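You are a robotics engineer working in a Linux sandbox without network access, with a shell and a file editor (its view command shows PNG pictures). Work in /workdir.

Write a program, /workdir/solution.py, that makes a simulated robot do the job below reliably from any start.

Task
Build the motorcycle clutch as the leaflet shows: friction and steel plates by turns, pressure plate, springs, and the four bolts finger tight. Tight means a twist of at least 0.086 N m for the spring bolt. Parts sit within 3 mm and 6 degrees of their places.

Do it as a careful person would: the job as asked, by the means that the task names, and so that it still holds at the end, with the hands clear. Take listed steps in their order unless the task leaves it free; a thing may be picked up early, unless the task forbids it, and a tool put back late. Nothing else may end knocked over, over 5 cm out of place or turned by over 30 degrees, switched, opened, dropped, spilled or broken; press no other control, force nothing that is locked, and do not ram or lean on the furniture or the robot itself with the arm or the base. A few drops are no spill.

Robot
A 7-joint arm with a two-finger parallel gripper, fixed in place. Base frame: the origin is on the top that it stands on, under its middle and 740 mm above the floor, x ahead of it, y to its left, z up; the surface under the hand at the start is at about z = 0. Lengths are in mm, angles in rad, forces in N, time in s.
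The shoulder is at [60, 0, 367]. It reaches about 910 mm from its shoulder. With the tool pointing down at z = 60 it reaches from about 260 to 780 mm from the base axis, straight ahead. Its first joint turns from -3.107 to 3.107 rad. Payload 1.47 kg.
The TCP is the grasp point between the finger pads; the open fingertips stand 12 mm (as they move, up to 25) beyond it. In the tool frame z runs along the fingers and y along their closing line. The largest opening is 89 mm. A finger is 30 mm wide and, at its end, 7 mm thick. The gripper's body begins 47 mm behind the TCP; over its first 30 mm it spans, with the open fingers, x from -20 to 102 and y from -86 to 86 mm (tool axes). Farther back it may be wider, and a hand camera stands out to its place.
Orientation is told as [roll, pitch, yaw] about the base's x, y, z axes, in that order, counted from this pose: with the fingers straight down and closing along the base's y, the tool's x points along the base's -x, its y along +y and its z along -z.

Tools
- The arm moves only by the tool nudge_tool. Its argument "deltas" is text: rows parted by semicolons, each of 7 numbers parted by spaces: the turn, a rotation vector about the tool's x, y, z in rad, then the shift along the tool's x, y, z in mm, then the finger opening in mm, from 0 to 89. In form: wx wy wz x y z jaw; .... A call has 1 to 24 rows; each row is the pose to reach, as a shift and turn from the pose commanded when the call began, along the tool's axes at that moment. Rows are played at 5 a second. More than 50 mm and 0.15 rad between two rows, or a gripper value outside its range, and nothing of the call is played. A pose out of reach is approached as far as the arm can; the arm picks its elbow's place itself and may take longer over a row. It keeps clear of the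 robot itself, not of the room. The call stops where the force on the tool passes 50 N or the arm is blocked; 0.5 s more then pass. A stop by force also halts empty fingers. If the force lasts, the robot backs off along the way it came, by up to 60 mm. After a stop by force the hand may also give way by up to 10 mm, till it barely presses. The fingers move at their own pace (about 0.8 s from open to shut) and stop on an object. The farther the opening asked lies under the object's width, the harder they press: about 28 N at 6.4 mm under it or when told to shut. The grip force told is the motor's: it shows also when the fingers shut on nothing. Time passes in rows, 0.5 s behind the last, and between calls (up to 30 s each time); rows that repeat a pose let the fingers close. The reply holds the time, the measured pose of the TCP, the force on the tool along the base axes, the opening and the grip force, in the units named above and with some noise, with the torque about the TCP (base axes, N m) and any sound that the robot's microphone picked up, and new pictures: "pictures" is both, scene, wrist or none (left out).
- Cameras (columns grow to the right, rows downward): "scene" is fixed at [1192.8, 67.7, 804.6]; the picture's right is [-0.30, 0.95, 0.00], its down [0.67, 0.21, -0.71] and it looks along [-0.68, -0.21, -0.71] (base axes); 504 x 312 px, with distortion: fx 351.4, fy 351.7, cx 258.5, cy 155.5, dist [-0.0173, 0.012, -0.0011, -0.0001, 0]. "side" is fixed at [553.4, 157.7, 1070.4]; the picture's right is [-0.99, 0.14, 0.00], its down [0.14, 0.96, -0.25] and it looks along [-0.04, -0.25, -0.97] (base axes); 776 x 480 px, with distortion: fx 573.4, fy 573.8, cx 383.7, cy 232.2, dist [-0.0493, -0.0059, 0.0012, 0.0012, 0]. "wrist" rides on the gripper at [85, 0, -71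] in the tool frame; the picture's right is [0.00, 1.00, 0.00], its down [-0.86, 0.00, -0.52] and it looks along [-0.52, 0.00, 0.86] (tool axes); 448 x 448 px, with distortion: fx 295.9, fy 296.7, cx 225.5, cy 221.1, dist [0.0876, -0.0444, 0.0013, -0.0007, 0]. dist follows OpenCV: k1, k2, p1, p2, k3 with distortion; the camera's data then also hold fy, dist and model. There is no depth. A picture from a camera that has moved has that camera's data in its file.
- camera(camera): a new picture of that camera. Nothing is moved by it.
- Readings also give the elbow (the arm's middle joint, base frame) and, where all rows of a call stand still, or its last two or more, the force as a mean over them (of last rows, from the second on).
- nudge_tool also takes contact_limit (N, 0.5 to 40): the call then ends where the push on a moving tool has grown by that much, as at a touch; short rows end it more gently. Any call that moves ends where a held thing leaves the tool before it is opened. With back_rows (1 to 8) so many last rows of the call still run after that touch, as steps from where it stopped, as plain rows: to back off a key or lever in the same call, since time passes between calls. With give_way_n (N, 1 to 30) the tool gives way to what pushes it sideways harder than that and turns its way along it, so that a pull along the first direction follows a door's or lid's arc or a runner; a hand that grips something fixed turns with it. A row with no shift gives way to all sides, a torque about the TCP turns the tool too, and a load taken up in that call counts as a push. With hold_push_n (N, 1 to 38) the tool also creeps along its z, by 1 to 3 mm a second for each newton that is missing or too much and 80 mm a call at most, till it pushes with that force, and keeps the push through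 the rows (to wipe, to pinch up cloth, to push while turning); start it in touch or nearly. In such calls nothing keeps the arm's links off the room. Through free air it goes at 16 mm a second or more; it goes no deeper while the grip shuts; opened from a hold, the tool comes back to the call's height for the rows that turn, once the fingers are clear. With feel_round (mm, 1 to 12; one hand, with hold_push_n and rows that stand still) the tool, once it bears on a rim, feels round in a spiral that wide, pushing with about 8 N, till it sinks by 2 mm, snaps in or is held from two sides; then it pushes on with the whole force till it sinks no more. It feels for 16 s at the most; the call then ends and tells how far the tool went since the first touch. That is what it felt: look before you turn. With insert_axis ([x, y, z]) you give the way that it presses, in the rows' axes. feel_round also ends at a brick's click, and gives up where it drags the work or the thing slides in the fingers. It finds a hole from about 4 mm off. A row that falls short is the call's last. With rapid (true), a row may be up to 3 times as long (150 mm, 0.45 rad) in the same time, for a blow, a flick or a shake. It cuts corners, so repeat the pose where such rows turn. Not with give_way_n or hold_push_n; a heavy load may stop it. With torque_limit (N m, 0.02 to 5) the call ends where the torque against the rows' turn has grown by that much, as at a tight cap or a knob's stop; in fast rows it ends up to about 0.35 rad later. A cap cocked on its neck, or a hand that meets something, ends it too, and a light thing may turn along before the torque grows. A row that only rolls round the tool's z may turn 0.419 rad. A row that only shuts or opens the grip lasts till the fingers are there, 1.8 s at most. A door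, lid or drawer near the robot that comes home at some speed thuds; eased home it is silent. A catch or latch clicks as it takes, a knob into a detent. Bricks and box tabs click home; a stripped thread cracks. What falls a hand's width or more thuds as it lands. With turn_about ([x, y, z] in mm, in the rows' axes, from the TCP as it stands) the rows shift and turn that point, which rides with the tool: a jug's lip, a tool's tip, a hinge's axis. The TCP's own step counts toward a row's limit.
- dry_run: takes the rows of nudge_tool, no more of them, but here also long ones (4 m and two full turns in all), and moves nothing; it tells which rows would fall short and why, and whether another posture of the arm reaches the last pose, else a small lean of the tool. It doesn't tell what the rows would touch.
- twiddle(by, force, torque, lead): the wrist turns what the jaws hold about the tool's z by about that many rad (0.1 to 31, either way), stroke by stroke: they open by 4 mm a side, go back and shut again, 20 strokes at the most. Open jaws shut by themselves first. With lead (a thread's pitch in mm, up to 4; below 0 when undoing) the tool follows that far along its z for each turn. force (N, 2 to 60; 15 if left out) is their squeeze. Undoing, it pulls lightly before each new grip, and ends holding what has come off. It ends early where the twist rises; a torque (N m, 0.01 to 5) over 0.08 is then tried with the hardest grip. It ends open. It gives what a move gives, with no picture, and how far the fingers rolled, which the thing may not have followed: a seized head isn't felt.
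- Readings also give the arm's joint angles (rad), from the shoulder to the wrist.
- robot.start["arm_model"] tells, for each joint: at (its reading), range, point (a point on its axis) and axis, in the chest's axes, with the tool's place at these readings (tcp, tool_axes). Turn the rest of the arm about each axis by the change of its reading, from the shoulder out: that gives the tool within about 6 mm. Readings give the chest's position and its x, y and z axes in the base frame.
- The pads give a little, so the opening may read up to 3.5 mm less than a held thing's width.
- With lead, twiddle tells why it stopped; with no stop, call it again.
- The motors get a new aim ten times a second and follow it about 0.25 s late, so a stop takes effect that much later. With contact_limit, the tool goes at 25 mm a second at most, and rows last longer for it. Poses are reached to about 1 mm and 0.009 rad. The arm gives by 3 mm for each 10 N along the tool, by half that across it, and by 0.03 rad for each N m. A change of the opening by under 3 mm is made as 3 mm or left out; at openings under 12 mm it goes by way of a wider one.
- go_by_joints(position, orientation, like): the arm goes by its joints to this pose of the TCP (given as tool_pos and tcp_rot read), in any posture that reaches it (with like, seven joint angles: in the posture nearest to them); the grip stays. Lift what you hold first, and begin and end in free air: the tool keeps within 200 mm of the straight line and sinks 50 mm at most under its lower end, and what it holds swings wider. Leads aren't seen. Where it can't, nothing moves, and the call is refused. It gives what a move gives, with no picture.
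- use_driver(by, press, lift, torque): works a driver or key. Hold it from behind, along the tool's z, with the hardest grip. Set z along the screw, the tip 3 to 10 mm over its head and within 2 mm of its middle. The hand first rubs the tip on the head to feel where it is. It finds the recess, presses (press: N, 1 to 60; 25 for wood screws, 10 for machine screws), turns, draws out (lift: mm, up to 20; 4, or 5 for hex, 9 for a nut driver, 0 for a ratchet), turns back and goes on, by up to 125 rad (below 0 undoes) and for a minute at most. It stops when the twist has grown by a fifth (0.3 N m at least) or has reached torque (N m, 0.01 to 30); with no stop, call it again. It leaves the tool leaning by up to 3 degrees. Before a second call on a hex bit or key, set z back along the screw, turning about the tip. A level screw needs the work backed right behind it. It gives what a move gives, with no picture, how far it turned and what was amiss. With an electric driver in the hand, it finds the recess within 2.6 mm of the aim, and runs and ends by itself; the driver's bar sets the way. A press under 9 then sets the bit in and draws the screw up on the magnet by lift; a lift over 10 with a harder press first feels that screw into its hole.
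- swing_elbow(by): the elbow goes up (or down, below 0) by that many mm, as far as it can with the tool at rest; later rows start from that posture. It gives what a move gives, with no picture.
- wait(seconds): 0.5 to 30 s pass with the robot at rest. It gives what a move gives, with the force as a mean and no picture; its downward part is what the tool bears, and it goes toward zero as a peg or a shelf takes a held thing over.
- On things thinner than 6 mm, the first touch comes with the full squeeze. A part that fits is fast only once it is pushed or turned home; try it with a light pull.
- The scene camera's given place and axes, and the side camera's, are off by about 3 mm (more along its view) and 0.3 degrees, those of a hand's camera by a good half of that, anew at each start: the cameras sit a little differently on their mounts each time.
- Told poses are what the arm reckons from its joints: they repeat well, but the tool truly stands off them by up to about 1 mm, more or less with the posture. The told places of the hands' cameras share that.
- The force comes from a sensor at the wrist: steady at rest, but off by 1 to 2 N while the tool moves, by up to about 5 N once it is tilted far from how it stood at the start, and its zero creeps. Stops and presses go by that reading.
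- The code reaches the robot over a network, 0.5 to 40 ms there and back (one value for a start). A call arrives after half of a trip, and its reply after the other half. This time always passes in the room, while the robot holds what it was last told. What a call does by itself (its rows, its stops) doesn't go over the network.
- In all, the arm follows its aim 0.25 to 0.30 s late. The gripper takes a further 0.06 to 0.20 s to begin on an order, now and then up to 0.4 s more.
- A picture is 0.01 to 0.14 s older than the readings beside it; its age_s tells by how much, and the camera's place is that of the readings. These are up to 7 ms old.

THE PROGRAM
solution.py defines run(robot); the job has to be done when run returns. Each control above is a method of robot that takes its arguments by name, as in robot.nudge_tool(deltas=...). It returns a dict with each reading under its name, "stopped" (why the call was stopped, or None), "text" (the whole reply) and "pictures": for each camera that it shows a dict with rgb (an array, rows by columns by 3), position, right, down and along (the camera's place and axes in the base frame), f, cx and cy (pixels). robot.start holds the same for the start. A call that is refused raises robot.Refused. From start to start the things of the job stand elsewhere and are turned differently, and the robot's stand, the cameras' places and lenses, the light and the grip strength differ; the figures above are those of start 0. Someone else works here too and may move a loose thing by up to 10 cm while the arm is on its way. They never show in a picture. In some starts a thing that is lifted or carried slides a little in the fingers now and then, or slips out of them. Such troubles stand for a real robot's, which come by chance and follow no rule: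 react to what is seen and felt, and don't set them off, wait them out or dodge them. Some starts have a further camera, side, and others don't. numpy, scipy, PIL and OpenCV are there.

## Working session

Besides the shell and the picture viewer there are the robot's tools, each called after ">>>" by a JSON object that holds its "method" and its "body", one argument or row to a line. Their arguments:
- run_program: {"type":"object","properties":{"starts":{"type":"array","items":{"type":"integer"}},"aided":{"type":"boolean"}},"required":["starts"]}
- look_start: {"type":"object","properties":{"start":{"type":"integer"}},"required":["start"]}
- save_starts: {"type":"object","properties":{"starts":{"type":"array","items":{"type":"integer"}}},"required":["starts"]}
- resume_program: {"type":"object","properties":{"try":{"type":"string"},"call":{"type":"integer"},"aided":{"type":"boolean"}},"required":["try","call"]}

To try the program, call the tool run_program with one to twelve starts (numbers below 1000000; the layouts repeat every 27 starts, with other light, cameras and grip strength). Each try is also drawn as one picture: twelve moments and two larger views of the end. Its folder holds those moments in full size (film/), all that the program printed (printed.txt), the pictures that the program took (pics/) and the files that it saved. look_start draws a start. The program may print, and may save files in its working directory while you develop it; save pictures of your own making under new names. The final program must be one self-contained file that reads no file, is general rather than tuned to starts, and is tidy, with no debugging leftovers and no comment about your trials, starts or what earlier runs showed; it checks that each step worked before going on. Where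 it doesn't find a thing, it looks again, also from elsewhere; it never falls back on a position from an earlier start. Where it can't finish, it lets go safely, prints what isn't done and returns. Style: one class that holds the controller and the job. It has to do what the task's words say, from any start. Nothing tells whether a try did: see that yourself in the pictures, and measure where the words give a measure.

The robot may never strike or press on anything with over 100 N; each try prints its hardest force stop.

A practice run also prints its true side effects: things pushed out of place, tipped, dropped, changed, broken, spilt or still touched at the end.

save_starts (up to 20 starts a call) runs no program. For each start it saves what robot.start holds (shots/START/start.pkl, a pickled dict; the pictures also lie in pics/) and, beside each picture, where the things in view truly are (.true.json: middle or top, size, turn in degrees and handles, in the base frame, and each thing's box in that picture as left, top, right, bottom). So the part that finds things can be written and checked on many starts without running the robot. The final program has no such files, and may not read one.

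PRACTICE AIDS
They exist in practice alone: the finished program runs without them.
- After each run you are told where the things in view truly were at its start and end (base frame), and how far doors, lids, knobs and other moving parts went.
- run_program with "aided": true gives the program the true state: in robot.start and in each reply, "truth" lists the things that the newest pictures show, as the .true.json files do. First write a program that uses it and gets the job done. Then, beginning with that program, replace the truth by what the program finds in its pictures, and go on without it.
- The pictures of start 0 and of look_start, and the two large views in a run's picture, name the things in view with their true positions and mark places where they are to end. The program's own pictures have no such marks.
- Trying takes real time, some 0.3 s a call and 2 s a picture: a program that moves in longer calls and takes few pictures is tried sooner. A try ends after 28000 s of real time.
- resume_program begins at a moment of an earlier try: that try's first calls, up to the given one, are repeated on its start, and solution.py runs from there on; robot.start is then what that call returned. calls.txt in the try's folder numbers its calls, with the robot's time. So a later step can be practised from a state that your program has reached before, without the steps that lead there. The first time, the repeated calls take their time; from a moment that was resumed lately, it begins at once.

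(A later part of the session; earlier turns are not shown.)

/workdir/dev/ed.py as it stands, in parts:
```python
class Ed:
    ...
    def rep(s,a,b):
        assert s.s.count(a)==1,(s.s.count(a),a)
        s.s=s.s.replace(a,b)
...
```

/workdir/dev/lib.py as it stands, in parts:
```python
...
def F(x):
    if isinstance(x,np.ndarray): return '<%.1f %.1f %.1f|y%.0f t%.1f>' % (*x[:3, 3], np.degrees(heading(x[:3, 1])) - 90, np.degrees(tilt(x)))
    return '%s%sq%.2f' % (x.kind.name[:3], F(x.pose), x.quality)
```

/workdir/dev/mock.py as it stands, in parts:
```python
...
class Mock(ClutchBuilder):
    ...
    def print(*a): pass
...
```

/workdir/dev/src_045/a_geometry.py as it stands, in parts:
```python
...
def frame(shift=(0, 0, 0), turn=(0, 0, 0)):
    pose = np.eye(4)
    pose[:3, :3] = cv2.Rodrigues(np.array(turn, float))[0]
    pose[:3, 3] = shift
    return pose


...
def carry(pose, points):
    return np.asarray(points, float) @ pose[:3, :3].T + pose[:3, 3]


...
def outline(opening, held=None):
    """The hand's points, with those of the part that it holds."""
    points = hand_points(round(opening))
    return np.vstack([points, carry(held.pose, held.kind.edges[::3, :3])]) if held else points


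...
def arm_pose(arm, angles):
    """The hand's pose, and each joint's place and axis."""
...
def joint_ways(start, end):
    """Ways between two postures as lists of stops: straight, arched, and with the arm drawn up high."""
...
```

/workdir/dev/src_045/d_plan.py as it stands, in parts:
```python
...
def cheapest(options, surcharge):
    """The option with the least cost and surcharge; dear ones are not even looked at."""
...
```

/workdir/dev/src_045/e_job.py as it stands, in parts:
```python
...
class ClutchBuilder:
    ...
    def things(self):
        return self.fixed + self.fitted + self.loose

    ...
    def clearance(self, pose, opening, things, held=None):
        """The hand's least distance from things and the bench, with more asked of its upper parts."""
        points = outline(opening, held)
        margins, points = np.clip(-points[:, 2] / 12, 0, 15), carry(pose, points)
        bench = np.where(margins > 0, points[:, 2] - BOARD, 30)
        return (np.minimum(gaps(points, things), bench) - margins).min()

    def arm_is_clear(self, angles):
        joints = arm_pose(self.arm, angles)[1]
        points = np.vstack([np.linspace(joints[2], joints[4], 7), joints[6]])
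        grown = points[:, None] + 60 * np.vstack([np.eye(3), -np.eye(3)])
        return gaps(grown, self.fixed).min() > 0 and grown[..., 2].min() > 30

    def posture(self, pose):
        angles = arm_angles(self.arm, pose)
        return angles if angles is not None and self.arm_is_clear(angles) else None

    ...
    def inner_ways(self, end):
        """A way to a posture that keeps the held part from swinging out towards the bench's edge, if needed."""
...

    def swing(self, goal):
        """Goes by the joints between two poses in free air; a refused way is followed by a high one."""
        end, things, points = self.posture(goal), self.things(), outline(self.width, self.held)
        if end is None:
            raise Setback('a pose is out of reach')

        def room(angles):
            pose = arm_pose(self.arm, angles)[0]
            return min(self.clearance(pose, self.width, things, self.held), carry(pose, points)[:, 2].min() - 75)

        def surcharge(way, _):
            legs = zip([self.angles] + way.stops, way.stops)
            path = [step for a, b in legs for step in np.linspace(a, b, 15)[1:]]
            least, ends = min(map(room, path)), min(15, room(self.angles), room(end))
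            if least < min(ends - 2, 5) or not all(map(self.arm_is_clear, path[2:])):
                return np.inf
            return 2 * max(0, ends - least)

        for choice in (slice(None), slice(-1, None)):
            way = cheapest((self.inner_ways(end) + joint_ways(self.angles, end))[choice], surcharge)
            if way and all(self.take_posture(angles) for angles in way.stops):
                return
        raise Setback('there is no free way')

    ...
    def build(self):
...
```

```bash
cd /workdir; grep -A8 '^1018' dev/mock?.txt; sed -n '/^def arm_angles/,/^def /p;/^def joint_ways/,/^# ---/p' src/a_geometry.py; cat > dev/t70.py <<'E'
import sys; sys.argv=sys.argv[:1]
exec(open('/workdir/dev/mock.py').read())
np.set_printoptions(precision=2,suppress=True,linewidth=200)
class M2(Mock):
    def swing(s,goal):
        try: super().swing(goal)
        except Setback as t:
            end=s.posture(goal); things=s.things(); pts=outline(s.width,s.held)
            print('from',s.angles,F(s.hand),'to',end,F(goal))
            for way in joint_ways(s.angles,end):
                legs=zip([s.angles]+way.stops,way.stops); path=[st for a,b in legs for st in np.linspace(a,b,15)[1:]]
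                r=[min(s.clearance(arm_pose(s.arm,q)[0],s.width,things,s.held),carry(arm_pose(s.arm,q)[0],pts)[:,2].min()-75) for q in path]
                print(way.cost,np.array(r).round(),[int(s.arm_is_clear(q)) for q in path])
            raise KeyboardInterrupt
b=M2(1018)
try: b.build()
except KeyboardInterrupt: pass
E
timeout 550 python3 dev/t70.py
```

```text
dev/mockB.txt:1018 stand [-540.   83.] FAILED 7 29s 
dev/mockB.txt-     7 there is no free way [fetch>find>inspect>look_at>travel>swing] <-331.6 -17.3 15.6|y6 t0.0>
dev/mockB.txt-1019 stand [ 460. -217.] OK 16 19s
dev/mockB.txt-1020 stand [518. -83.] OK 16 90s 
dev/mockB.txt-     12 the bolt has to be taken anew [place] <-97.6 232.8 10.1|y-263 t70.6>
dev/mockB.txt-1021 stand [510. -17.] OK 16 39s
dev/mockB.txt-1022 stand [-510.  -67.] OK 16 27s
dev/mockB.txt-1023 stand [540. 133.] OK 16 30s
dev/mockB.txt-1024 stand [ 410. -217.] OK 16 73s
def arm_angles(arm, goal, bend=0.8):
    """Joint angles for a pose: elbow up, the wrist bent either way, and near to a plane; None if out of reach."""
    wrist = goal[:3, 3] - goal[:3, 2] * 247 - arm.points[0]
    if norm(wrist) > 725:
        return None
    rest = np.array([heading(wrist), 0.3, 0, 2, 0, bend, heading(wrist) - heading(goal[:3, 1]) - pi / 2])
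    low, high = arm.limits + [[0.08], [-0.08]]
    low[3], low[6], high[6] = 0.55, -np.inf, np.inf
    angles = rest
    for pull in (3e-3, 1e-6):
        pulls = pull * np.array([0.5, 0, 1, 0, 0.5, 0, 0])
        for _ in range(25):
            pose, points, axes = arm_pose(arm, angles)
            error = np.r_[(goal - pose)[:3, 3] / 300, cv2.Rodrigues(goal[:3, :3] @ pose[:3, :3].T)[0].ravel()]
            slopes = np.c_[np.cross(axes, pose[:3, 3] - points) / 300, axes]
            stiff = 1e-3 + 10 * ((angles <= low) | (angles >= high))
            step = np.linalg.solve(slopes @ slopes.T + np.diag(pulls + stiff),
                                   slopes @ error + pulls * (rest - angles))
            angles = np.clip(angles + step * min(1, 0.4 / abs(step).max()), low, high)
            if abs(step).max() < 3e-3:
                break
    angles[6] = (angles[6] + pi) % (2 * pi) - pi
    if norm(error) < 3e-3 and all(abs(angles[[1, 2, 4, 6]]) < [1.55, 0.6, 2, 2.95]):
        return angles
    return arm_angles(arm, goal, -bend) if bend > 0 else None


def joint_ways(start, end):
def joint_ways(start, end):
    """Ways between two postures as lists of stops: straight, arched, and with the arm drawn up high."""
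    middle = (start + end) / 2
    high = [np.r_[angles[0], 0, 0, 1.8, 0, 1.1, angles[6]] for angles in (start, middle, end)]
    arched = [Record(cost=10 * lift, stops=[middle - lift * np.eye(7)[1], end]) for lift in (0.15, 0.3, 0.5)]
    return [Record(cost=0, stops=[end]), *arched,
            Record(cost=12, stops=[high[1], end]), Record(cost=15, stops=[high[0], high[2], end])]


def arm_strain(angles):
    """A cost for postures that are twisted or near a joint's limit."""
    excess = [abs(angles[2]) - 0.2, abs(angles[4]) / 2 - 0.4, abs(angles[6]) - 2.4,
              0.9 - angles[3], 3 * (angles[3] - 2.9), 2 * (-1.35 - angles[5])]
    return 8 * np.maximum(excess, 0).sum()
from [-0.18  0.27  0.01  2.21  0.03  0.56 -0.2 ] <553.0 -83.0 175.2|y-180 t5.7> to [-1.38 -0.16 -0.01  2.82  0.49  1.11 -2.79] <178.8 -151.6 163.5|y-120 t40.1>
0 [  5.   5. -13. -22. -26. -28. -27. -30. -31. -24. -20.  -4.   5.   5.] [1, 1, 1, 1, 1, 1, 1, 0, 1, 1, 1, 1, 1, 1]
1.5 [  5.   5.   5.   5.   5.  -4. -13. -19. -20. -20. -21. -23. -24. -25. -25. -26. -26. -27. -24. -25. -25. -20. -15.  -8.   0.   5.   5.   5.] [1, 1, 1, 1, 1, 1, 1, 1, 1, 1, 1, 1, 1, 1, 1, 1, 1, 1, 1, 1, 1, 1, 1, 1, 1, 1, 1, 1]
3.0 [  5.   5.   5.   5.   5.   5.  -3. -12. -12. -13. -11. -15. -18. -19. -21. -22. -23. -24. -25. -24. -26. -22. -20.  -9.  -2.   5.   5.   5.] [1, 1, 1, 1, 1, 1, 1, 1, 1, 1, 1, 1, 1, 1, 1, 1, 1, 1, 1, 1, 1, 1, 1, 1, 1, 1, 1, 1]
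5.0 [  5.   5.   5.   5.   5.   5.   5.   5.   5.   5.   5.   5.   5.   5.   5.   5.  -7. -19. -20. -22. -21. -22. -19. -12.  -2.   5.   5.   5.] [1, 1, 1, 1, 1, 1, 1, 1, 1, 1, 1, 1, 1, 1, 1, 1, 1, 1, 1, 1, 1, 1, 1, 1, 1, 1, 1, 1]
12 [  5.   5.   5.   5.   5.   5.   5.   5.   5.   5.   5.   5.   5.   5.   5.   5.   5.   5.   5. -14. -20. -22. -23. -23. -16.  -2.   5.   5.] [1, 1, 1, 1, 1, 1, 1, 1, 1, 1, 1, 1, 1, 1, 1, 1, 1, 1, 1, 1, 1, 1, 1, 1, 1, 1, 1, 1]
15 [  5.   5.   5.   5.   5.   5.   5.   5.   5.   5.   5.   5.   5.   5.   5.   5.   5.   5.   5.   5.   5.   5.   5.   5.   5.   5.  -2.  -8.   2.   5.   5.   5.   5. -16. -18.  -7.   3.   5.   5.
   5.   5.   5.] [1, 1, 1, 1, 1, 1, 1, 1, 1, 1, 1, 1, 1, 1, 1, 1, 1, 1, 1, 1, 1, 1, 1, 1, 1, 1, 1, 0, 1, 1, 1, 1, 1, 1, 1, 1, 1, 1, 1, 1, 1, 1]
```

```bash
cd /workdir; python3 - <<'E'
exec(open('/workdir/dev/ed.py').read())
with Ed('src/e_job.py') as e:
    e.rep('''    def swing(self, goal):
''','''    def overhead_ways(self, goal, end):
        """Ways to a posture that pass high over both of their ends, as to get across the leaflet."""
        ways = ([self.posture(frame(Z * lift) @ pose) for pose in (self.hand, goal)] for lift in (120, 240))
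        return [Record(cost=18, stops=[*stops, end]) for stops in ways if all(stop is not None for stop in stops)]

    def swing(self, goal):
''')
    e.rep('''        for choice in (slice(None), slice(-1, None)):
            way = cheapest((self.inner_ways(end) + joint_ways(self.angles, end))[choice], surcharge)
''','''        for choice in (slice(None), slice(-1, None)):
            ways = self.inner_ways(end) + self.overhead_ways(goal, end) + joint_ways(self.angles, end)
            way = cheapest(ways[choice], surcharge)
''')
E
dev/mk; timeout 550 python3 dev/mock.py 1017 1019
```

```text
1017 stand [-540.   83.] OK 16 66s 
     13 the bolt has to be taken anew [place] <-185.2 61.4 15.9|y-193 t69.3>
1018 stand [-540.   83.] OK 16 26s 
     7 there is no free way [fetch>pick>pick>travel>swing] <-331.6 -17.3 15.6|y6 t0.0>
```

```bash
cd /workdir; cp -r src dev/src_046; cat src/*.py > solution.py; python3 -m py_compile solution.py; awk 'length>120' solution.py; python3 -m pyflakes solution.py 2>&1 | head; python3 - <<'E'
import ast,re
s=open('solution.py').read(); t=ast.parse(s)
names=[n.name for n in ast.walk(t) if isinstance(n,(ast.FunctionDef,ast.ClassDef))]+[x.id for n in t.body if isinstance(n,ast.Assign) for y in n.targets for x in ast.walk(y) if isinstance(x,ast.Name)]
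print([n for n in names if len(re.findall(r'\b'+n+r'\b',s))<2])
print(re.findall(r'.*(?:open\(|truth|pickle|trial|debug|start \d).*',s))
E
sed -n 40,302p src/a_geometry.py
```

```text
python3.13: No module named pyflakes
['run', '__init__']
[]
    return np.r_[step[:3, 3], Rotation.from_matrix(step[:3, :3]).as_rotvec()]


def moved(pose, step):
    return pose @ frame(step[:3], step[3:])


def tilt(pose):
    """Angle between a pose's z and the vertical, whichever end is up."""
    return np.arccos(min(1.0, abs(pose[2, 2])))


def place_of(part):
    return part.pose[:3, 3]


def leaning(lean, way):
    """A pose whose z leans by an angle towards a heading."""
    return spin(Z * way) @ spin(Y * lean)


def heading(vector):
    return np.arctan2(vector[1], vector[0])


def tube(inner, outer, low, high, x=0, y=0):
    return [x, y, 0, 0, inner or -1e3, outer, low, high]


def box(x0, x1, y0, y1, low, high):
    return [(x0 + x1) / 2, (y0 + y1) / 2, abs(x1 - x0) / 2, abs(y1 - y0) / 2, -1e3, 0, low, high]


def distance(points, thing):
    """Signed distance of each point from a thing's solids."""
    local = carry(inv(thing.pose), points)[..., None, :]
    x, y, half_x, half_y, inner, outer, low, high = thing.kind.solids.T

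    def join(a, b):
        return np.hypot(np.maximum(a, 0), np.maximum(b, 0)) + np.minimum(np.maximum(a, b), 0)

    radius = join(abs(local[..., 0] - x) - half_x, abs(local[..., 1] - y) - half_y)
    return join(np.maximum(radius - outer, inner - radius),
                np.maximum(local[..., 2] - high, low - local[..., 2])).min(-1)


# An edge is a row of points, each with its direction and a flag: seen only as an outline.

def arc(radius, z, count, span=(0, 2 * pi), x=0, outline=0):
    a = span[0] + (span[1] - span[0]) * (np.arange(count) + 0.5) / count
    return np.c_[x + radius * np.cos(a), radius * np.sin(a), 0 * a + z,
                 -np.sin(a), np.cos(a), 0 * a, 0 * a + outline]


def line(start, end, count, outline=0):
    way = np.subtract(end, start)
    points = start + (np.arange(count)[:, None] + 0.5) / count * way
    return np.c_[points, np.tile([*way / norm(way), outline], (count, 1))]


def around(count, *edges, first=0):
    edges = np.vstack(edges)
    turns = [spin(Z * (first + 2 * pi * k / count)) for k in range(count)]
    return np.vstack([np.c_[carry(t, edges[:, :3]), carry(t, edges[:, 3:6]), edges[:, 6]]
                      for t in turns])


def both_sides(start, end, count):
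    edge = line(start, end, count)
    return np.vstack([edge, edge * [1, -1, 1, 1, -1, 1, 1]])


def kind(name, solids, *edges, order=1, layer='colour'):
    """A kind of thing; order is the number of turns about its z in which it looks the same."""
    solids = np.array(solids, float)
    reach = solids[:, 2:4] + solids[:, 5:6]
    low = np.c_[solids[:, :2] - reach, solids[:, 6]].min(0)
    high = np.c_[solids[:, :2] + reach, solids[:, 7]].max(0)
    return Record(name=name, solids=solids, middle=(low + high) / 2, half=(high - low) / 2,
                  edges=np.vstack(edges) if edges else None, order=order, layer=layer)


def thing(of_kind, pose):
    return Record(kind=of_kind, pose=pose, quality=0.0)


def gaps(points, things):
    """Each point's distance from the nearest of the things; exact up to 20 mm."""
    least = np.full(points.shape[:-1], 20.0)
    for other in things:
        near = (abs(carry(inv(other.pose), points) - other.kind.middle) < other.kind.half + 20).all(-1)
        if near.any():
            least[near] = np.minimum(least[near], distance(points[near], other))
    return least


# ---------------------------------------------------------------- the parts

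BOARD, POST_TOP = 6, 97
BOLT_LEAN = 1.94  # a loose bolt lies on its flange and its head, with the thread pointing a little up
POSTS = [27 * np.array([np.cos(a), np.sin(a), 0]) for a in pi / 4 + pi / 2 * np.arange(4)]

BASKET = kind(
    'basket',
    [box(-70, 70, -70, 70, 0, 8), tube(0, 75, 0, 38), tube(57.5, 63.6, 0, 73.7), tube(0, 41, 0, 70)]
    + [tube(0, 5.2, 0, POST_TOP, *post[:2]) for post in POSTS],
    around(8, arc(63.6, 73.7, 6, (0.19, 0.6)), arc(60, 73.7, 6, (0.19, 0.6)),
           both_sides([60, 10.1, 73.7], [62, 10.1, 73.7], 1)),
    around(4, arc(3, POST_TOP + 0.2, 10, x=27), first=pi / 4),
    around(6, line([9.1, -4.2, 71.3], [9.1, 4.2, 71.3], 4)), order=2)
FRICTION = kind(
    'friction plate', [tube(44.4, 56.3, -1.5, 1.5)],
    around(24, *(arc(radius, 1.5, 2, (0.05, 0.21)) for radius in (44.6, 56)),
           both_sides([49, 0.9, 1.5], [52, 0.9, 1.5], 1)),
    around(8, line([62.7, -5, 1.2], [62.7, 5, 1.2], 3),
           both_sides([57.5, 6, 1.2], [62, 6, 1.2], 3)), order=8)
STEEL = kind(
    'steel plate', [tube(42.5, 56.3, -1, 1)],
    arc(56.3, 1, 64),
    around(8, arc(42.5, 1, 6, (0.14, 0.645)), line([39.2, -2.7, 1], [39.2, 2.7, 1], 3),
           both_sides([39.7, 3.5, 1], [41.7, 3.5, 1], 2)), order=8)
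PRESSURE = kind(
    'pressure plate', [tube(0, 55.95, -9.1, -2.1), tube(0, 52.95, -4, 0), tube(0, 9.8, 0, 14.1)],
    arc(53, 0, 40), arc(56, -2.1, 40), arc(56, -9.1, 40), arc(9.8, 14.1, 16), arc(5.8, 14.1, 16),
    around(4, arc(5.6, 0, 16, x=27), first=pi / 4), order=4)
SPRING = kind(
    'spring', [tube(0, 8.1, -10.5, 10.5)],
    around(36, line([8.1, 0, -9.5], [8.1, 0, 9.5], 6, outline=1)),
    arc(7.8, 10.4, 24, outline=1), arc(7.8, -10.4, 24, outline=1), layer='blue')
BOLT = kind(
    'bolt', [tube(0, 2.8, -10.6, 0), tube(0, 9.4, 0, 2), tube(0, 6, 2, 11)],
    around(6, line([6, -3, 11], [6, 3, 11], 3), line([6, 3.5, 3], [6, 3.5, 10], 3)),
    arc(9.4, 2, 24), arc(9.4, 0, 24, outline=1), arc(2.8, -10.6, 8, outline=1),
    around(12, line([2.8, 0, -10], [2.8, 0, -1], 4, outline=1)), order=6)
STAND = kind('stand', [box(-160, 140, -125, 205, 70, 100), tube(0, 75, 100, 430, x=60),
                       tube(0, 45, 100, 900, -100, 170)])
GROUND = kind('bench and boards', [box(-900, 900, -900, 900, -40, 0), box(-100, 100, 122, 210, 0, BOARD),
                                   box(108, 417, -90, 210, 0, BOARD), box(-417, -108, -90, 210, 0, BOARD)])
RACKS = kind('rails, bar and pegs',
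             [box(x - 60, x + 60, y - 3, y + 3, 0, 16) for x in (-340, -185, 185, 340) for y in (-50, 10, 110, 170)]
             + [box(-100, 100, 175, 210, 0, 14)] + [tube(0, 3.5, 0, 16, x, 144) for x in (-75, -25, 25, 75)])
WALL = kind('wall and what stands along it',
            [box(-900, 900, -900, -460, 0, 1200), box(-900, 900, -460, -290, 0, 280)])
LEAFLET = kind('leaflet', [box(-240, 240, -220, 12 - 0.4 * z, z, z + 40) for z in range(0, 280, 40)])
RINGS, SMALL = (FRICTION, STEEL), (SPRING, BOLT)
PLATES = (FRICTION, STEEL, PRESSURE)


# ---------------------------------------------------------------- the hand

CAMERA = np.array([85, 0, -71])
GAZE = np.array([-0.519, 0, 0.855])


def fingertip(opening):
    """How far the fingertips stand beyond the TCP."""
    return np.interp(opening, [0, 12, 30, 50, 70, 89], [24.3, 25.1, 25, 22.8, 18.8, 12.2])


def finger_boxes(opening):
    tip, gap = fingertip(opening), opening / 2
    return [(-half, half, side * (gap + inner), side * (gap + outer), tip - back, tip - front)
            for half, inner, outer, back, front in
            [(15, 0, 7, 13, 0), (15, 0, 12.5, 38, 13), (15, 2, 24, 58, 38), (7, 12, 44, 90, 48)]
            for side in (1, -1)]


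@lru_cache(None)
def hand_points(opening):
    """Points on the surface of the fingers, the gripper's body, its camera and the wrist."""
    body = [(-24, 32, -54, 54, -150, -45), (30, 85, -6, 6, -128, -88),
            (76, 112, -15, 15, -100, -64), (-39, 39, -39, 39, -290, -120)]
    points = []
    for limits, pitch in zip(finger_boxes(opening) + body, [4, 4, 7, 7, 11, 11, 15, 15, 15, 20, 12, 30]):
        axes = [np.linspace(a, b, int(abs(b - a) / pitch) + 2) for a, b in np.reshape(limits, (3, 2))]
        points += [p for p in product(*axes) if any(v in (a[0], a[-1]) for v, a in zip(p, axes))]
    return np.array(points)


def outline(opening, held=None):
    """The hand's points, with those of the part that it holds."""
    points = hand_points(round(opening))
    return np.vstack([points, carry(held.pose, held.kind.edges[::3, :3])]) if held else points


def grasp_pose(point, closing, up, lean, shift, depth, opening):
    """The hand with a point between its pads: depth from their tips and shift from their middle."""
    pose = frame(point)
    pose[:3, :3] = np.c_[np.cross(up, closing), closing, -up]
    return pose @ spin(lean) @ frame([-shift, 0, depth - fingertip(opening)])


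def view_pose(target, range_, yaw, lean):
    """The hand with its camera aimed at a target; at a lean of 0.55 it looks straight down."""
    pose = spin(Z * yaw) @ spin(Y * (lean + pi))
    return frame(target - carry(pose, CAMERA + GAZE * range_)) @ pose


# ---------------------------------------------------------------- the arm

def make_arm(start):
    model, chest = start['arm_model'], np.array(start['chest position'], float)
    left, _, right = np.linalg.svd(np.transpose(model['tool_axes']))
    tool = frame(model['tcp'] + chest)
    tool[:3, :3] = left @ right
    axes = np.array(model['axis'])
    return Record(at=np.array(model['at']), points=model['point'] + chest, tool=tool,
                  axes=axes / norm(axes, axis=1, keepdims=True), limits=np.transpose(model['range']))


def arm_pose(arm, angles):
    """The hand's pose, and each joint's place and axis."""
    pose, points, axes = np.eye(4), [], []
    for point, axis, change in zip(arm.points, arm.axes, angles - arm.at):
        points.append(carry(pose, point))
        axes.append(pose[:3, :3] @ axis)
        step = spin(axis * change)
        step[:3, 3] = point - step[:3, :3] @ point
        pose = pose @ step
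    return pose @ arm.tool, np.array(points), np.array(axes)


def arm_angles(arm, goal, bend=0.8):
    """Joint angles for a pose: elbow up, the wrist bent either way, and near to a plane; None if out of reach."""
    wrist = goal[:3, 3] - goal[:3, 2] * 247 - arm.points[0]
    if norm(wrist) > 725:
        return None
    rest = np.array([heading(wrist), 0.3, 0, 2, 0, bend, heading(wrist) - heading(goal[:3, 1]) - pi / 2])
    low, high = arm.limits + [[0.08], [-0.08]]
    low[3], low[6], high[6] = 0.55, -np.inf, np.inf
    angles = rest
    for pull in (3e-3, 1e-6):
        pulls = pull * np.array([0.5, 0, 1, 0, 0.5, 0, 0])
        for _ in range(25):
            pose, points, axes = arm_pose(arm, angles)
            error = np.r_[(goal - pose)[:3, 3] / 300, cv2.Rodrigues(goal[:3, :3] @ pose[:3, :3].T)[0].ravel()]
            slopes = np.c_[np.cross(axes, pose[:3, 3] - points) / 300, axes]
            stiff = 1e-3 + 10 * ((angles <= low) | (angles >= high))
            step = np.linalg.solve(slopes @ slopes.T + np.diag(pulls + stiff),
                                   slopes @ error + pulls * (rest - angles))
            angles = np.clip(angles + step * min(1, 0.4 / abs(step).max()), low, high)
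            if abs(step).max() < 3e-3:
                break
    angles[6] = (angles[6] + pi) % (2 * pi) - pi
    if norm(error) < 3e-3 and all(abs(angles[[1, 2, 4, 6]]) < [1.55, 0.6, 2, 2.95]):
        return angles
    return arm_angles(arm, goal, -bend) if bend > 0 else None


def joint_ways(start, end):
    """Ways between two postures as lists of stops: straight, arched, and with the arm drawn up high."""
    middle = (start + end) / 2
    high = [np.r_[angles[0], 0, 0, 1.8, 0, 1.1, angles[6]] for angles in (start, middle, end)]
    arched = [Record(cost=10 * lift, stops=[middle - lift * np.eye(7)[1], end]) for lift in (0.15, 0.3, 0.5)]
    return [Record(cost=0, stops=[end]), *arched,
            Record(cost=12, stops=[high[1], end]), Record(cost=15, stops=[high[0], high[2], end])]


def arm_strain(angles):
    """A cost for postures that are twisted or near a joint's limit."""
    excess = [abs(angles[2]) - 0.2, abs(angles[4]) / 2 - 0.4, abs(angles[6]) - 2.4,
              0.9 - angles[3], 3 * (angles[3] - 2.9), 2 * (-1.35 - angles[5])]
    return 8 * np.maximum(excess, 0).sum()
```

```bash
cd /workdir; cat src/b_vision.py src/c_detect.py
```

```text
# ---------------------------------------------------------------- pictures

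FAINT = 4.0
MOUNT_SLACK = np.array([1.1, 1.1, 2.5, 0.0018, 0.0018, 0.0018])


def project(view, points):
    local = (np.asarray(points, float) - view.pose[:3, 3]) @ view.pose[:3, :3]
    depth = np.maximum(local[..., 2], 1)
    x, y = np.clip(local[..., 0] / depth, -1.2, 1.2), np.clip(local[..., 1] / depth, -1.2, 1.2)
    k1, k2, p1, p2, k3 = view.lens
    r2 = x * x + y * y
    gain = 1 + r2 * (k1 + r2 * (k2 + r2 * k3))
    return np.stack([x * gain + 2 * p1 * x * y + p2 * (r2 + 2 * x * x),
                     y * gain + 2 * p2 * x * y + p1 * (r2 + 2 * y * y)], -1) * view.focal + view.centre


def sample(image, pixels):
    flat = np.float32(pixels).reshape(-1, pixels.shape[-2], 2)
    values = cv2.remap(image, flat, None, cv2.INTER_LINEAR)
    return values.reshape(pixels.shape[:-1] + image.shape[2:])


def blur(image, width):
    return cv2.GaussianBlur(image, (0, 0), width)


def disc(radius):
    return cv2.getStructuringElement(cv2.MORPH_ELLIPSE, (2 * radius + 1,) * 2)


def unit_slopes(image):
    """Each channel's slopes, scaled so that together they are near 1 on any clear edge."""
    slopes = np.array([cv2.Sobel(image, -1, *order, scale=1 / 8).reshape(*image.shape[:2], -1)
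                       for order in ((1, 0), (0, 1))])
    return slopes / np.sqrt((slopes ** 2).sum((0, 3), keepdims=True) + FAINT ** 2)


def edge_field(image):
    """Each pixel's edge direction as a doubled angle."""
    dx, dy = unit_slopes(image)
    return blur(np.dstack([(dx * dx - dy * dy).sum(2), 2 * (dx * dy).sum(2)]), 1.0)


def make_view(picture, hand, opening, mount, white):
    """A picture with its camera, and with a mask of what the fingers leave in sight."""
    left, _, right = np.linalg.svd(np.c_[picture['right'], picture['down'], picture['along']])
    told = frame(picture['position'])
    told[:3, :3] = left @ right
    rgb = blur(np.float32(picture['rgb'] / white), 0.7)
    blueness = np.sqrt(rgb[..., 2]) - np.sqrt(rgb[..., 1])
    blueness = blur(cv2.morphologyEx(np.clip(blueness, -0.7, 2.6), cv2.MORPH_CLOSE, disc(4)), 0.7)
    blue = np.clip((rgb[..., 2] / (rgb[..., 1] + 5) - 1.35) * 4, 0, 1)
    hue = np.log(rgb + 8) @ np.float32([[-4, 3.3], [8, 0], [-4, -3.3]]) - np.float32([0, 0.33])
    dark = np.clip((125 - rgb.mean(2)) / 50, 0, 1) * np.exp(-(hue ** 2).sum(2))
    wood = np.float32((rgb[..., 0] > rgb[..., 1]) & (rgb[..., 1] > 1.28 * rgb[..., 2]))
    warm = np.float32(rgb[..., 0] > 1.22 * rgb[..., 2])
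    view = Record(told=told, pose=moved(told, mount), hand=hand, rgb=rgb,
                  focal=np.array([picture['f'], picture.get('fy', picture['f'])]),
                  centre=np.array([picture['cx'], picture['cy']]),
                  lens=picture.get('dist', np.zeros(5)),
                  tints={'spring': blue, 'bolt': dark, 'wood': wood, 'friction plate': warm,
                         'steel plate': 1 - warm, 'pressure plate': 1 - warm},
                  layers={'colour': np.sqrt(rgb) @ np.float32([[8, 36, 0], [8, -36, 16], [8, 0, -16]]),
                          'blue': 25 * blueness})
    view.fields = {name: edge_field(image) for name, image in view.layers.items()}
    free = np.ones(rgb.shape[:2], np.uint8)
    for limits in finger_boxes(opening):
        corners = project(view, carry(hand, list(product(*np.reshape(limits, (3, 2))))))
        cv2.fillConvexPoly(free, cv2.convexHull(np.int32(corners.round())), 0)
    view.free = np.float32(cv2.erode(free, disc(3), borderValue=0))
    return view


def hidden(view, points, others):
    """Which points lie behind other things."""
    rays = points[:, None] + towards(view, points)[:, None] * np.arange(3, 140, 3.0)[:, None]
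    return gaps(rays, others).min(1) < 0


def in_sight(view, points, others=()):
    return (sample(view.free, project(view, points)) > 0.99) & ~hidden(view, points, others)


def towards(view, points):
    way = view.pose[:3, 3] - points
    return way / norm(way, axis=-1, keepdims=True)


def visible_edges(part, view, others):
    edges = part.kind.edges
    points = carry(part.pose, edges[:, :3])
    steps = np.array([-9, -6, -4, -2.5, -1.2, 1.2, 2.5, 4, 6, 9, 12, 16])
    inside = distance(points[:, None] + towards(view, points)[:, None] * steps[:, None], part) < -0.12
    covered = (inside & ((steps > 0) | (edges[:, 6:] > 0))).any(1)
    return edges[~covered & in_sight(view, points, others)]


def edge_pixels(view, pose, edges):
    """Where edge points fall in a picture, and the normals there, for one pose or a stack."""
    turn, shift = np.swapaxes(pose[..., :3, :3], -1, -2), pose[..., None, :3, 3]
    pixels = project(view, edges[:, :3] @ turn + shift)
    along = project(view, (edges[:, :3] + 0.2 * edges[:, 3:6]) @ turn + shift) - pixels
    return pixels, along[..., ::-1] * [1, -1] / (norm(along, axis=-1, keepdims=True) + 1e-9)


def agreement(field, pixels, normals):
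    x, y = normals[..., 0], normals[..., 1]
    values = sample(field, pixels)
    return values[..., 0] * (x * x - y * y) + values[..., 1] * 2 * x * y


def nearest_edges(image, pixels, normals, reach):
    """Looks along each normal for an edge; gives its place and a weight."""
    steps = np.arange(-reach - 1, reach + 1.01, 0.5)
    across = pixels[:, None] + normals[:, None] * steps[:, None]
    along = (normals[:, ::-1] * [1, -1])[:, None]
    profile = sum(sample(image, across + k * along) for k in (-1, 0, 1)) / 3
    profile = profile.reshape(len(pixels), len(steps), -1)
    slope, steps = norm(profile[:, 2:] - profile[:, :-2], axis=2), steps[2:-2]
    before, at, after = slope[:, :-2], slope[:, 1:-1], slope[:, 2:]
    peaks = (at >= before) * (at > after) * at
    best = np.arange(len(pixels)), np.argmax(peaks * np.exp(-(steps / reach) ** 2), axis=1)
    between = 0.25 * (before - after)[best] / np.minimum((before - 2 * at + after)[best], -1e-6)
    shift = steps[best[1]] + np.clip(between, -0.5, 0.5)
    return pixels + normals * shift[:, None], np.clip((peaks[best] - 2) / 8, 0, 1)


def sightings(part, views, others):
    """The views that show a part, each with the edges in sight; a plate seen edge on does not count."""
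    found = [(view, visible_edges(part, view, others)) for view in views
             if part.kind not in PLATES or abs(towards(view, place_of(part)) @ part.pose[:3, 2]) > 0.33]
    return [(view, edges) for view, edges in found if len(edges) >= 10]


def quality(part, seen, poses):
    """How well the pictures bear out each pose: 0 for clutter, near 1 for a clear match."""
    total = sum(agreement(view.fields[part.kind.layer], *edge_pixels(view, poses, edges)).sum(-1)
                for view, edges in seen)
    return total / (sum(len(edges) for _, edges in seen) + 30)


def solve(misfit, values, scale, rounds):
    """Robust least squares, with a unit spring that draws each value to zero."""
    unit = np.eye(len(values))
    for _ in range(rounds):
        errors = misfit(values)
        slopes = np.array([misfit(values + 1e-3 * axis) - errors for axis in unit]) * 1e3
        weighted = slopes / (1 + (errors / scale) ** 2)
        values = values - np.linalg.solve(weighted @ slopes.T + unit, weighted @ errors + values)
    return values


def match_edges(part, seen, reach):
    matches = []
    for view, edges in seen:
        pixels, normals = edge_pixels(view, part.pose, edges)
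        targets, weights = nearest_edges(view.layers[part.kind.layer], pixels, normals, reach)
        matches.append((view, edges[:, :3], targets, normals * weights[:, None]))
    return matches


def edge_errors(pose, matches):
    return np.concatenate([((project(view, carry(pose, points)) - targets) * normals).sum(1)
                           for view, points, targets, normals in matches])


def refine(part, views, slack, others=()):
    """Fits a pose to the edges near it; slack is the doubt in each of its shifts and turns."""
    start, step = part.pose, np.zeros(6)
    seen = sightings(part, views, others)
    part = thing(part.kind, start)
    for reach in (3, 2, 1.5, 1.5) if seen else ():
        matches = match_edges(part, seen, reach)
        step = solve(lambda v: edge_errors(moved(start, v * slack), matches), step, 0.6, 3)
        part.pose = moved(start, step * slack)
    part.quality = quality(part, seen, part.pose)
    return part


def search(part, views, slack, others=(), count=400):
    """The pose within about slack of the given one that the pictures bear out best."""
    seen, chance = sightings(part, views, others), np.random.default_rng(0)
    if not seen:
        return thing(part.kind, part.pose)
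    steps = np.zeros((1, 6))
    for spread in (1, 0.4, 0.2, 0.1):
        noise = chance.uniform(-spread, spread, (count, 6)) * slack
        steps = np.vstack([steps, steps[np.arange(count) % len(steps)] + noise])
        poses = np.tile(np.eye(4), (len(steps), 1, 1))
        poses[:, :3, :3], poses[:, :3, 3] = Rotation.from_rotvec(steps[:, 3:]).as_matrix(), steps[:, :3]
        scores = quality(part, seen, part.pose @ poses)
        best = np.argsort(-scores)[:12]
        steps = steps[best]
    found = thing(part.kind, moved(part.pose, steps[0]))
    found.quality = scores[best[0]]
    return found


def track(part, view, slack, others=()):
    """Follows a part that is most likely where it was, but may have moved by up to slack."""
    close = np.array([0.7, 0.7, 0.7, 0.012, 0.012, 0.02])
    still, shifted = (refine(guess, [view], close, others)
                      for guess in (part, search(part, [view], slack, others)))
    found = shifted if shifted.quality > still.quality + 0.06 else still
    if part.kind in SMALL:
        found.pose = at_range_of(part.pose, found.pose, towards(view, place_of(part)))
    return found


def at_range_of(known, seen, sight):
    """A pose as seen, moved to a known one's range: one view tells little about that."""
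    return frame(sight * (sight @ (known - seen)[:3, 3])) @ seen


def as_slid(known, seen, sight):
    """A pose as seen, at the range that a slide straight down gives it, where it looks like one."""
    down = sight * sight[2] - Z
    drop = (seen - known)[:3, 3] @ down / (down @ down + 0.03)
    return at_range_of(frame(-Z * drop * (1.1 < drop < 4)) @ known, seen, sight)


def is_borne_out(part, views, others):
    """Whether every view that shows a part's place has the part's edges and its colour there."""
    face = arc(50, 0, 48) if part.kind in PLATES else 0.8 * part.kind.edges
    points, verdicts = carry(part.pose, face[:, :3]), []
    for view, edges in sightings(part, views, others):
        seen = in_sight(view, points, others)
        if seen.mean() > 0.15:
            share = sample(view.tints[part.kind.name], project(view, points))[seen].mean()
            verdicts.append(share > 0.3 and quality(part, [(view, edges)], part.pose) > 0.14)
    return any(verdicts) and all(verdicts)


# ---------------------------------------------------------------- finding things

ATTITUDES = [leaning(lean, 2 * pi * k / count) for lean, count in
             ((0, 1), (0.2, 6), (0.4, 12), (0.57, 16), (0.72, 20), (0.87, 22), (1.02, 24)) for k in range(count)]
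LYING = np.array([2, 2, 2, 0.03, 0.03, 0.03])


def from_above(view, z, pitch, spread=1.0):
    """A grid of points on the plane at height z, and the pixel that shows each."""
    eye, gaze = view.pose[:3, 3], view.pose[:3, 2]
    depth = min((z - eye[2]) / min(gaze[2], -0.3), 700)
    count = fft.next_fast_len(int(2 * depth * spread / pitch))
    steps = pitch * (np.arange(count) - count / 2)
    x, y = np.meshgrid(*((eye + gaze * depth)[:2, None] + steps))
    grid = np.dstack([x, y, 0 * x + z])
    return grid, project(view, grid)


def peaks(view, score, grid, least, radius, others):
    """The cells with the best few tops of a score that no other thing hides."""
    cells = np.argwhere((score > least) & (score >= cv2.dilate(score, np.ones((2 * radius + 1,) * 2))))
    cells = cells[np.argsort(-score[tuple(cells.T)])]
    return [tuple(cell) for cell in cells[~hidden(view, grid[tuple(cells.T)], others)][:8]]


def round_spots(view, z, shapes, others=(), askew=False):
    """Poses of what looks round at about that height; a shape is a circle's radius or a band's two."""
    attitudes, pitch, spread, least = (ATTITUDES, 2, 0.5, 0.33) if askew else (ATTITUDES[:1], 1.5, 1, 0.45)
    attitudes = [pose for pose in attitudes if pose[:3, 2] @ view.pose[:3, 2] < -0.35]
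    grid, pixels = from_above(view, z, pitch, spread)
    dx, dy = unit_slopes(blur(sample(view.layers['colour'], pixels), 1)) * sample(view.free, pixels)[..., None]
    spectrum = fft.fft2(dx + 1j * dy, axes=(0, 1))
    steps, sight = fft.fftfreq(len(grid)) * len(grid) * pitch, grid.mean((0, 1)) - view.pose[:3, 3]
    rays = sight + np.dstack(np.meshgrid(steps, steps, 0))
    scores = np.zeros((len(attitudes), *grid.shape[:2]), np.float32)
    for score, attitude in zip(scores, attitudes):
        axis = attitude[:3, 2]
        span = norm(rays * (sight @ axis / np.minimum(rays @ axis, -1))[..., None] - sight, axis=2)
        outward = np.exp(1j * np.arctan2(*np.gradient(span)))
        for radii in shapes:
            weight = sum((-1) ** k * np.exp(-((span - radius) / 2) ** 2) for k, radius in enumerate(radii))
            kernel = fft.fft2(np.complex64(weight * outward / abs(weight).sum())).conj()
            score += norm(fft.ifft2(spectrum * kernel[..., None], axes=(0, 1)).real, axis=2)
    poses = []
    for cell in peaks(view, scores.max(0), grid, least, 5 if askew else 14, others):
        aside = np.cross(towards(view, grid[cell]), sight / norm(sight))
        poses.append(frame(grid[cell], aside * askew) @ attitudes[scores[:, cell[0], cell[1]].argmax()])
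    return poses


def best_of(parts):
    return max(parts, key=lambda part: part.quality, default=None)


def find_basket(view):
    """The likeliest basket in a picture, taken to stand on the bench."""
    found = []
    for pose in round_spots(view, 72, [[10], [64]]):
        start = search(thing(BASKET, frame(-72 * Z) @ pose), [view], [3, 3, 0, 0, 0, pi / 8])
        found += [refine(thing(BASKET, start.pose @ spin(Z * k * pi / 4)), [view], [2, 2, 0, 0, 0, 0.05])
                  for k in range(4)]
    return best_of(found)


def find_front(view, basket):
    """The basket's pose, turned so that y points to the bench's front: the boards lie that way."""
    grid = np.array(list(product(range(-400, 401, 10), range(-200, 201, 10), [BOARD])), float)
    expected = (abs(grid[:, 0]) > 115) * (grid[:, 1] > -90) - 2.0 * (grid[:, 1] < -120)
    wood = (view.tints['wood'] - 0.3) * view.free
    return max((basket.pose @ spin(Z * k * pi / 2) for k in range(4)),
               key=lambda pose: sample(wood, project(view, carry(pose, grid))) @ expected)


def find_leaflet(view, bench):
    """The pose of the leaflet's foot: the straight edge behind which all of its paper lies."""
    grid = np.dstack(np.meshgrid(np.arange(-340, 341, 2.0), np.arange(-320, -95, 2.0), 0))
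    red, green, blue = np.moveaxis(view.rgb * view.free[..., None], 2, 0)
    white = np.uint8((red > 0.88 * green) & (blue > 0.8 * red) & (blue > 90))
    white = cv2.morphologyEx(sample(white, project(view, carry(bench.pose, grid))), cv2.MORPH_OPEN, disc(2))
    patches = cv2.connectedComponents(white)[1]
    paper, feet = grid[(white > 0) & (np.bincount(patches.ravel())[patches] > 1000)], []
    for turn in (spin(Z * angle) for angle in np.linspace(-0.5, 0.5, 51) if len(paper)):
        along, out, _ = carry(inv(turn), paper).T
        foot = along[out > out.max() - 8]
        feet.append((len(foot), np.ptp(foot), turn @ frame([(foot.min() + foot.max()) / 2, out.max(), 0])))
    _, length, pose = max(feet, key=lambda foot: foot[0], default=(0, 0, None))
    return bench.pose @ pose if 380 < length < 460 else None


def calibrate(basket, views):
    """Fits the basket and the wrist camera's true mount to views from all round."""
    loose, slack = np.array([6, 6, 10, 0, 0, 0.02]), np.array([6, 6, 0.1, 0, 0, 0.02])
    fits = [refine(search(basket, [view], loose, count=800), [view], loose) for view in views]

    def adopt(values):
        for view in views:
            view.pose = moved(view.told, values[6:] * MOUNT_SLACK)
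        return moved(basket.pose, values[:6] * slack)

    values = np.zeros(12)
    for reach, scale in ((2, 4), (2, 0.7), (2, 0.7), (1.5, 0.5), (1.5, 0.5)):
        matches = [match for fit, view in zip(fits, views)
                   for match in match_edges(fit, sightings(fit, [view], ()), reach)]
        values = solve(lambda v: edge_errors(adopt(v), matches), values, scale, 5)
        fits = [thing(BASKET, adopt(values))] * len(views)
    return refine(fits[0], views, slack), values[6:] * MOUNT_SLACK


def find_plates(views, kinds, z, others):
    """Plates that lie flat at about that height, each as the kind that fits it best."""
    found = []
    for pose in (pose for view in views for pose in round_spots(view, z, [[44], [56]], others)):
        if all(norm(pose[:3, 3] - place_of(part)) > 25 for part in found):
            guesses = [search(thing(of_kind, pose), views, [3, 3, 3, 0.04, 0.04, pi / of_kind.order], others)
                       for of_kind in kinds]
            found.append(best_of(refine(guess, views, LYING, others) for guess in guesses))
    return found


def find_askew(views, of_kind, z, others):
    """Plates of a kind that may lean on something, with their middles at about that height."""
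    slack, found = np.array([5, 5, 5, 0.15, 0.15, pi / of_kind.order]), []
    for view in views:
        for pose in round_spots(view, z, [[44, 56] if of_kind in RINGS else [55]], askew=True)[:5]:
            sight = towards(view, pose[:3, 3])
            part = best_of(search(thing(of_kind, frame(sight * step) @ pose), views, slack, others, 200)
                           for step in range(-24, 25, 8))
            part = search(part, views, slack * [0.6, 0.6, 0.6, 0.5, 0.5, 1], others)
            found.append(refine(part, views, LYING, others))
    return found


def tinted_spots(view, of_kind, z, others):
    """Middles of small blots in a spring's or a bolt's colour."""
    grid, pixels = from_above(view, z, 1.0)
    tint = sample(view.tints[of_kind.name] * view.free, pixels)
    return [grid[cell] for cell in peaks(view, blur(tint, 5) - blur(tint, 12), grid, 0.17, 8, others)]


def fit_small(of_kind, spot, views, others):
    """The spring or bolt near a spot: standing, leaning or lying."""
    if of_kind is SPRING:
        attitudes = [(0, 0), *product([0.6], np.arange(4) / 2), *product([pi / 2], np.arange(6) / 6)]
    else:
        attitudes = [(0, 0), (pi, 0), *product([0.5], np.arange(6) / 3), *product([BOLT_LEAN], np.arange(12) / 6)]
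    slack = np.array([6, 6, 6, 0.3, 0.3, pi / 6 * (of_kind is BOLT)])
    guesses = [search(thing(of_kind, frame(spot - 2 * Z) @ leaning(lean, pi * way)), views, slack, others, 250)
               for lean, way in attitudes]
    guesses.sort(key=lambda guess: -guess.quality)
    return best_of(refine(search(guess, views, slack / 2, others), views, slack / 2, others)
                   for guess in guesses[:4])


def find_small(views, kinds, spot, reach, others):
    """Springs or bolts within reach of a spot and at about its height."""
    found = []
    for of_kind, view in product(kinds, views):
        for blot in tinted_spots(view, of_kind, spot[2], others):
            clear = [part for part in found if part.quality > 0.35]
            if norm(blot - spot) < reach and gaps(blot[None], clear)[0] > 3:
                found.append(fit_small(of_kind, blot, views, others))
    return found
```

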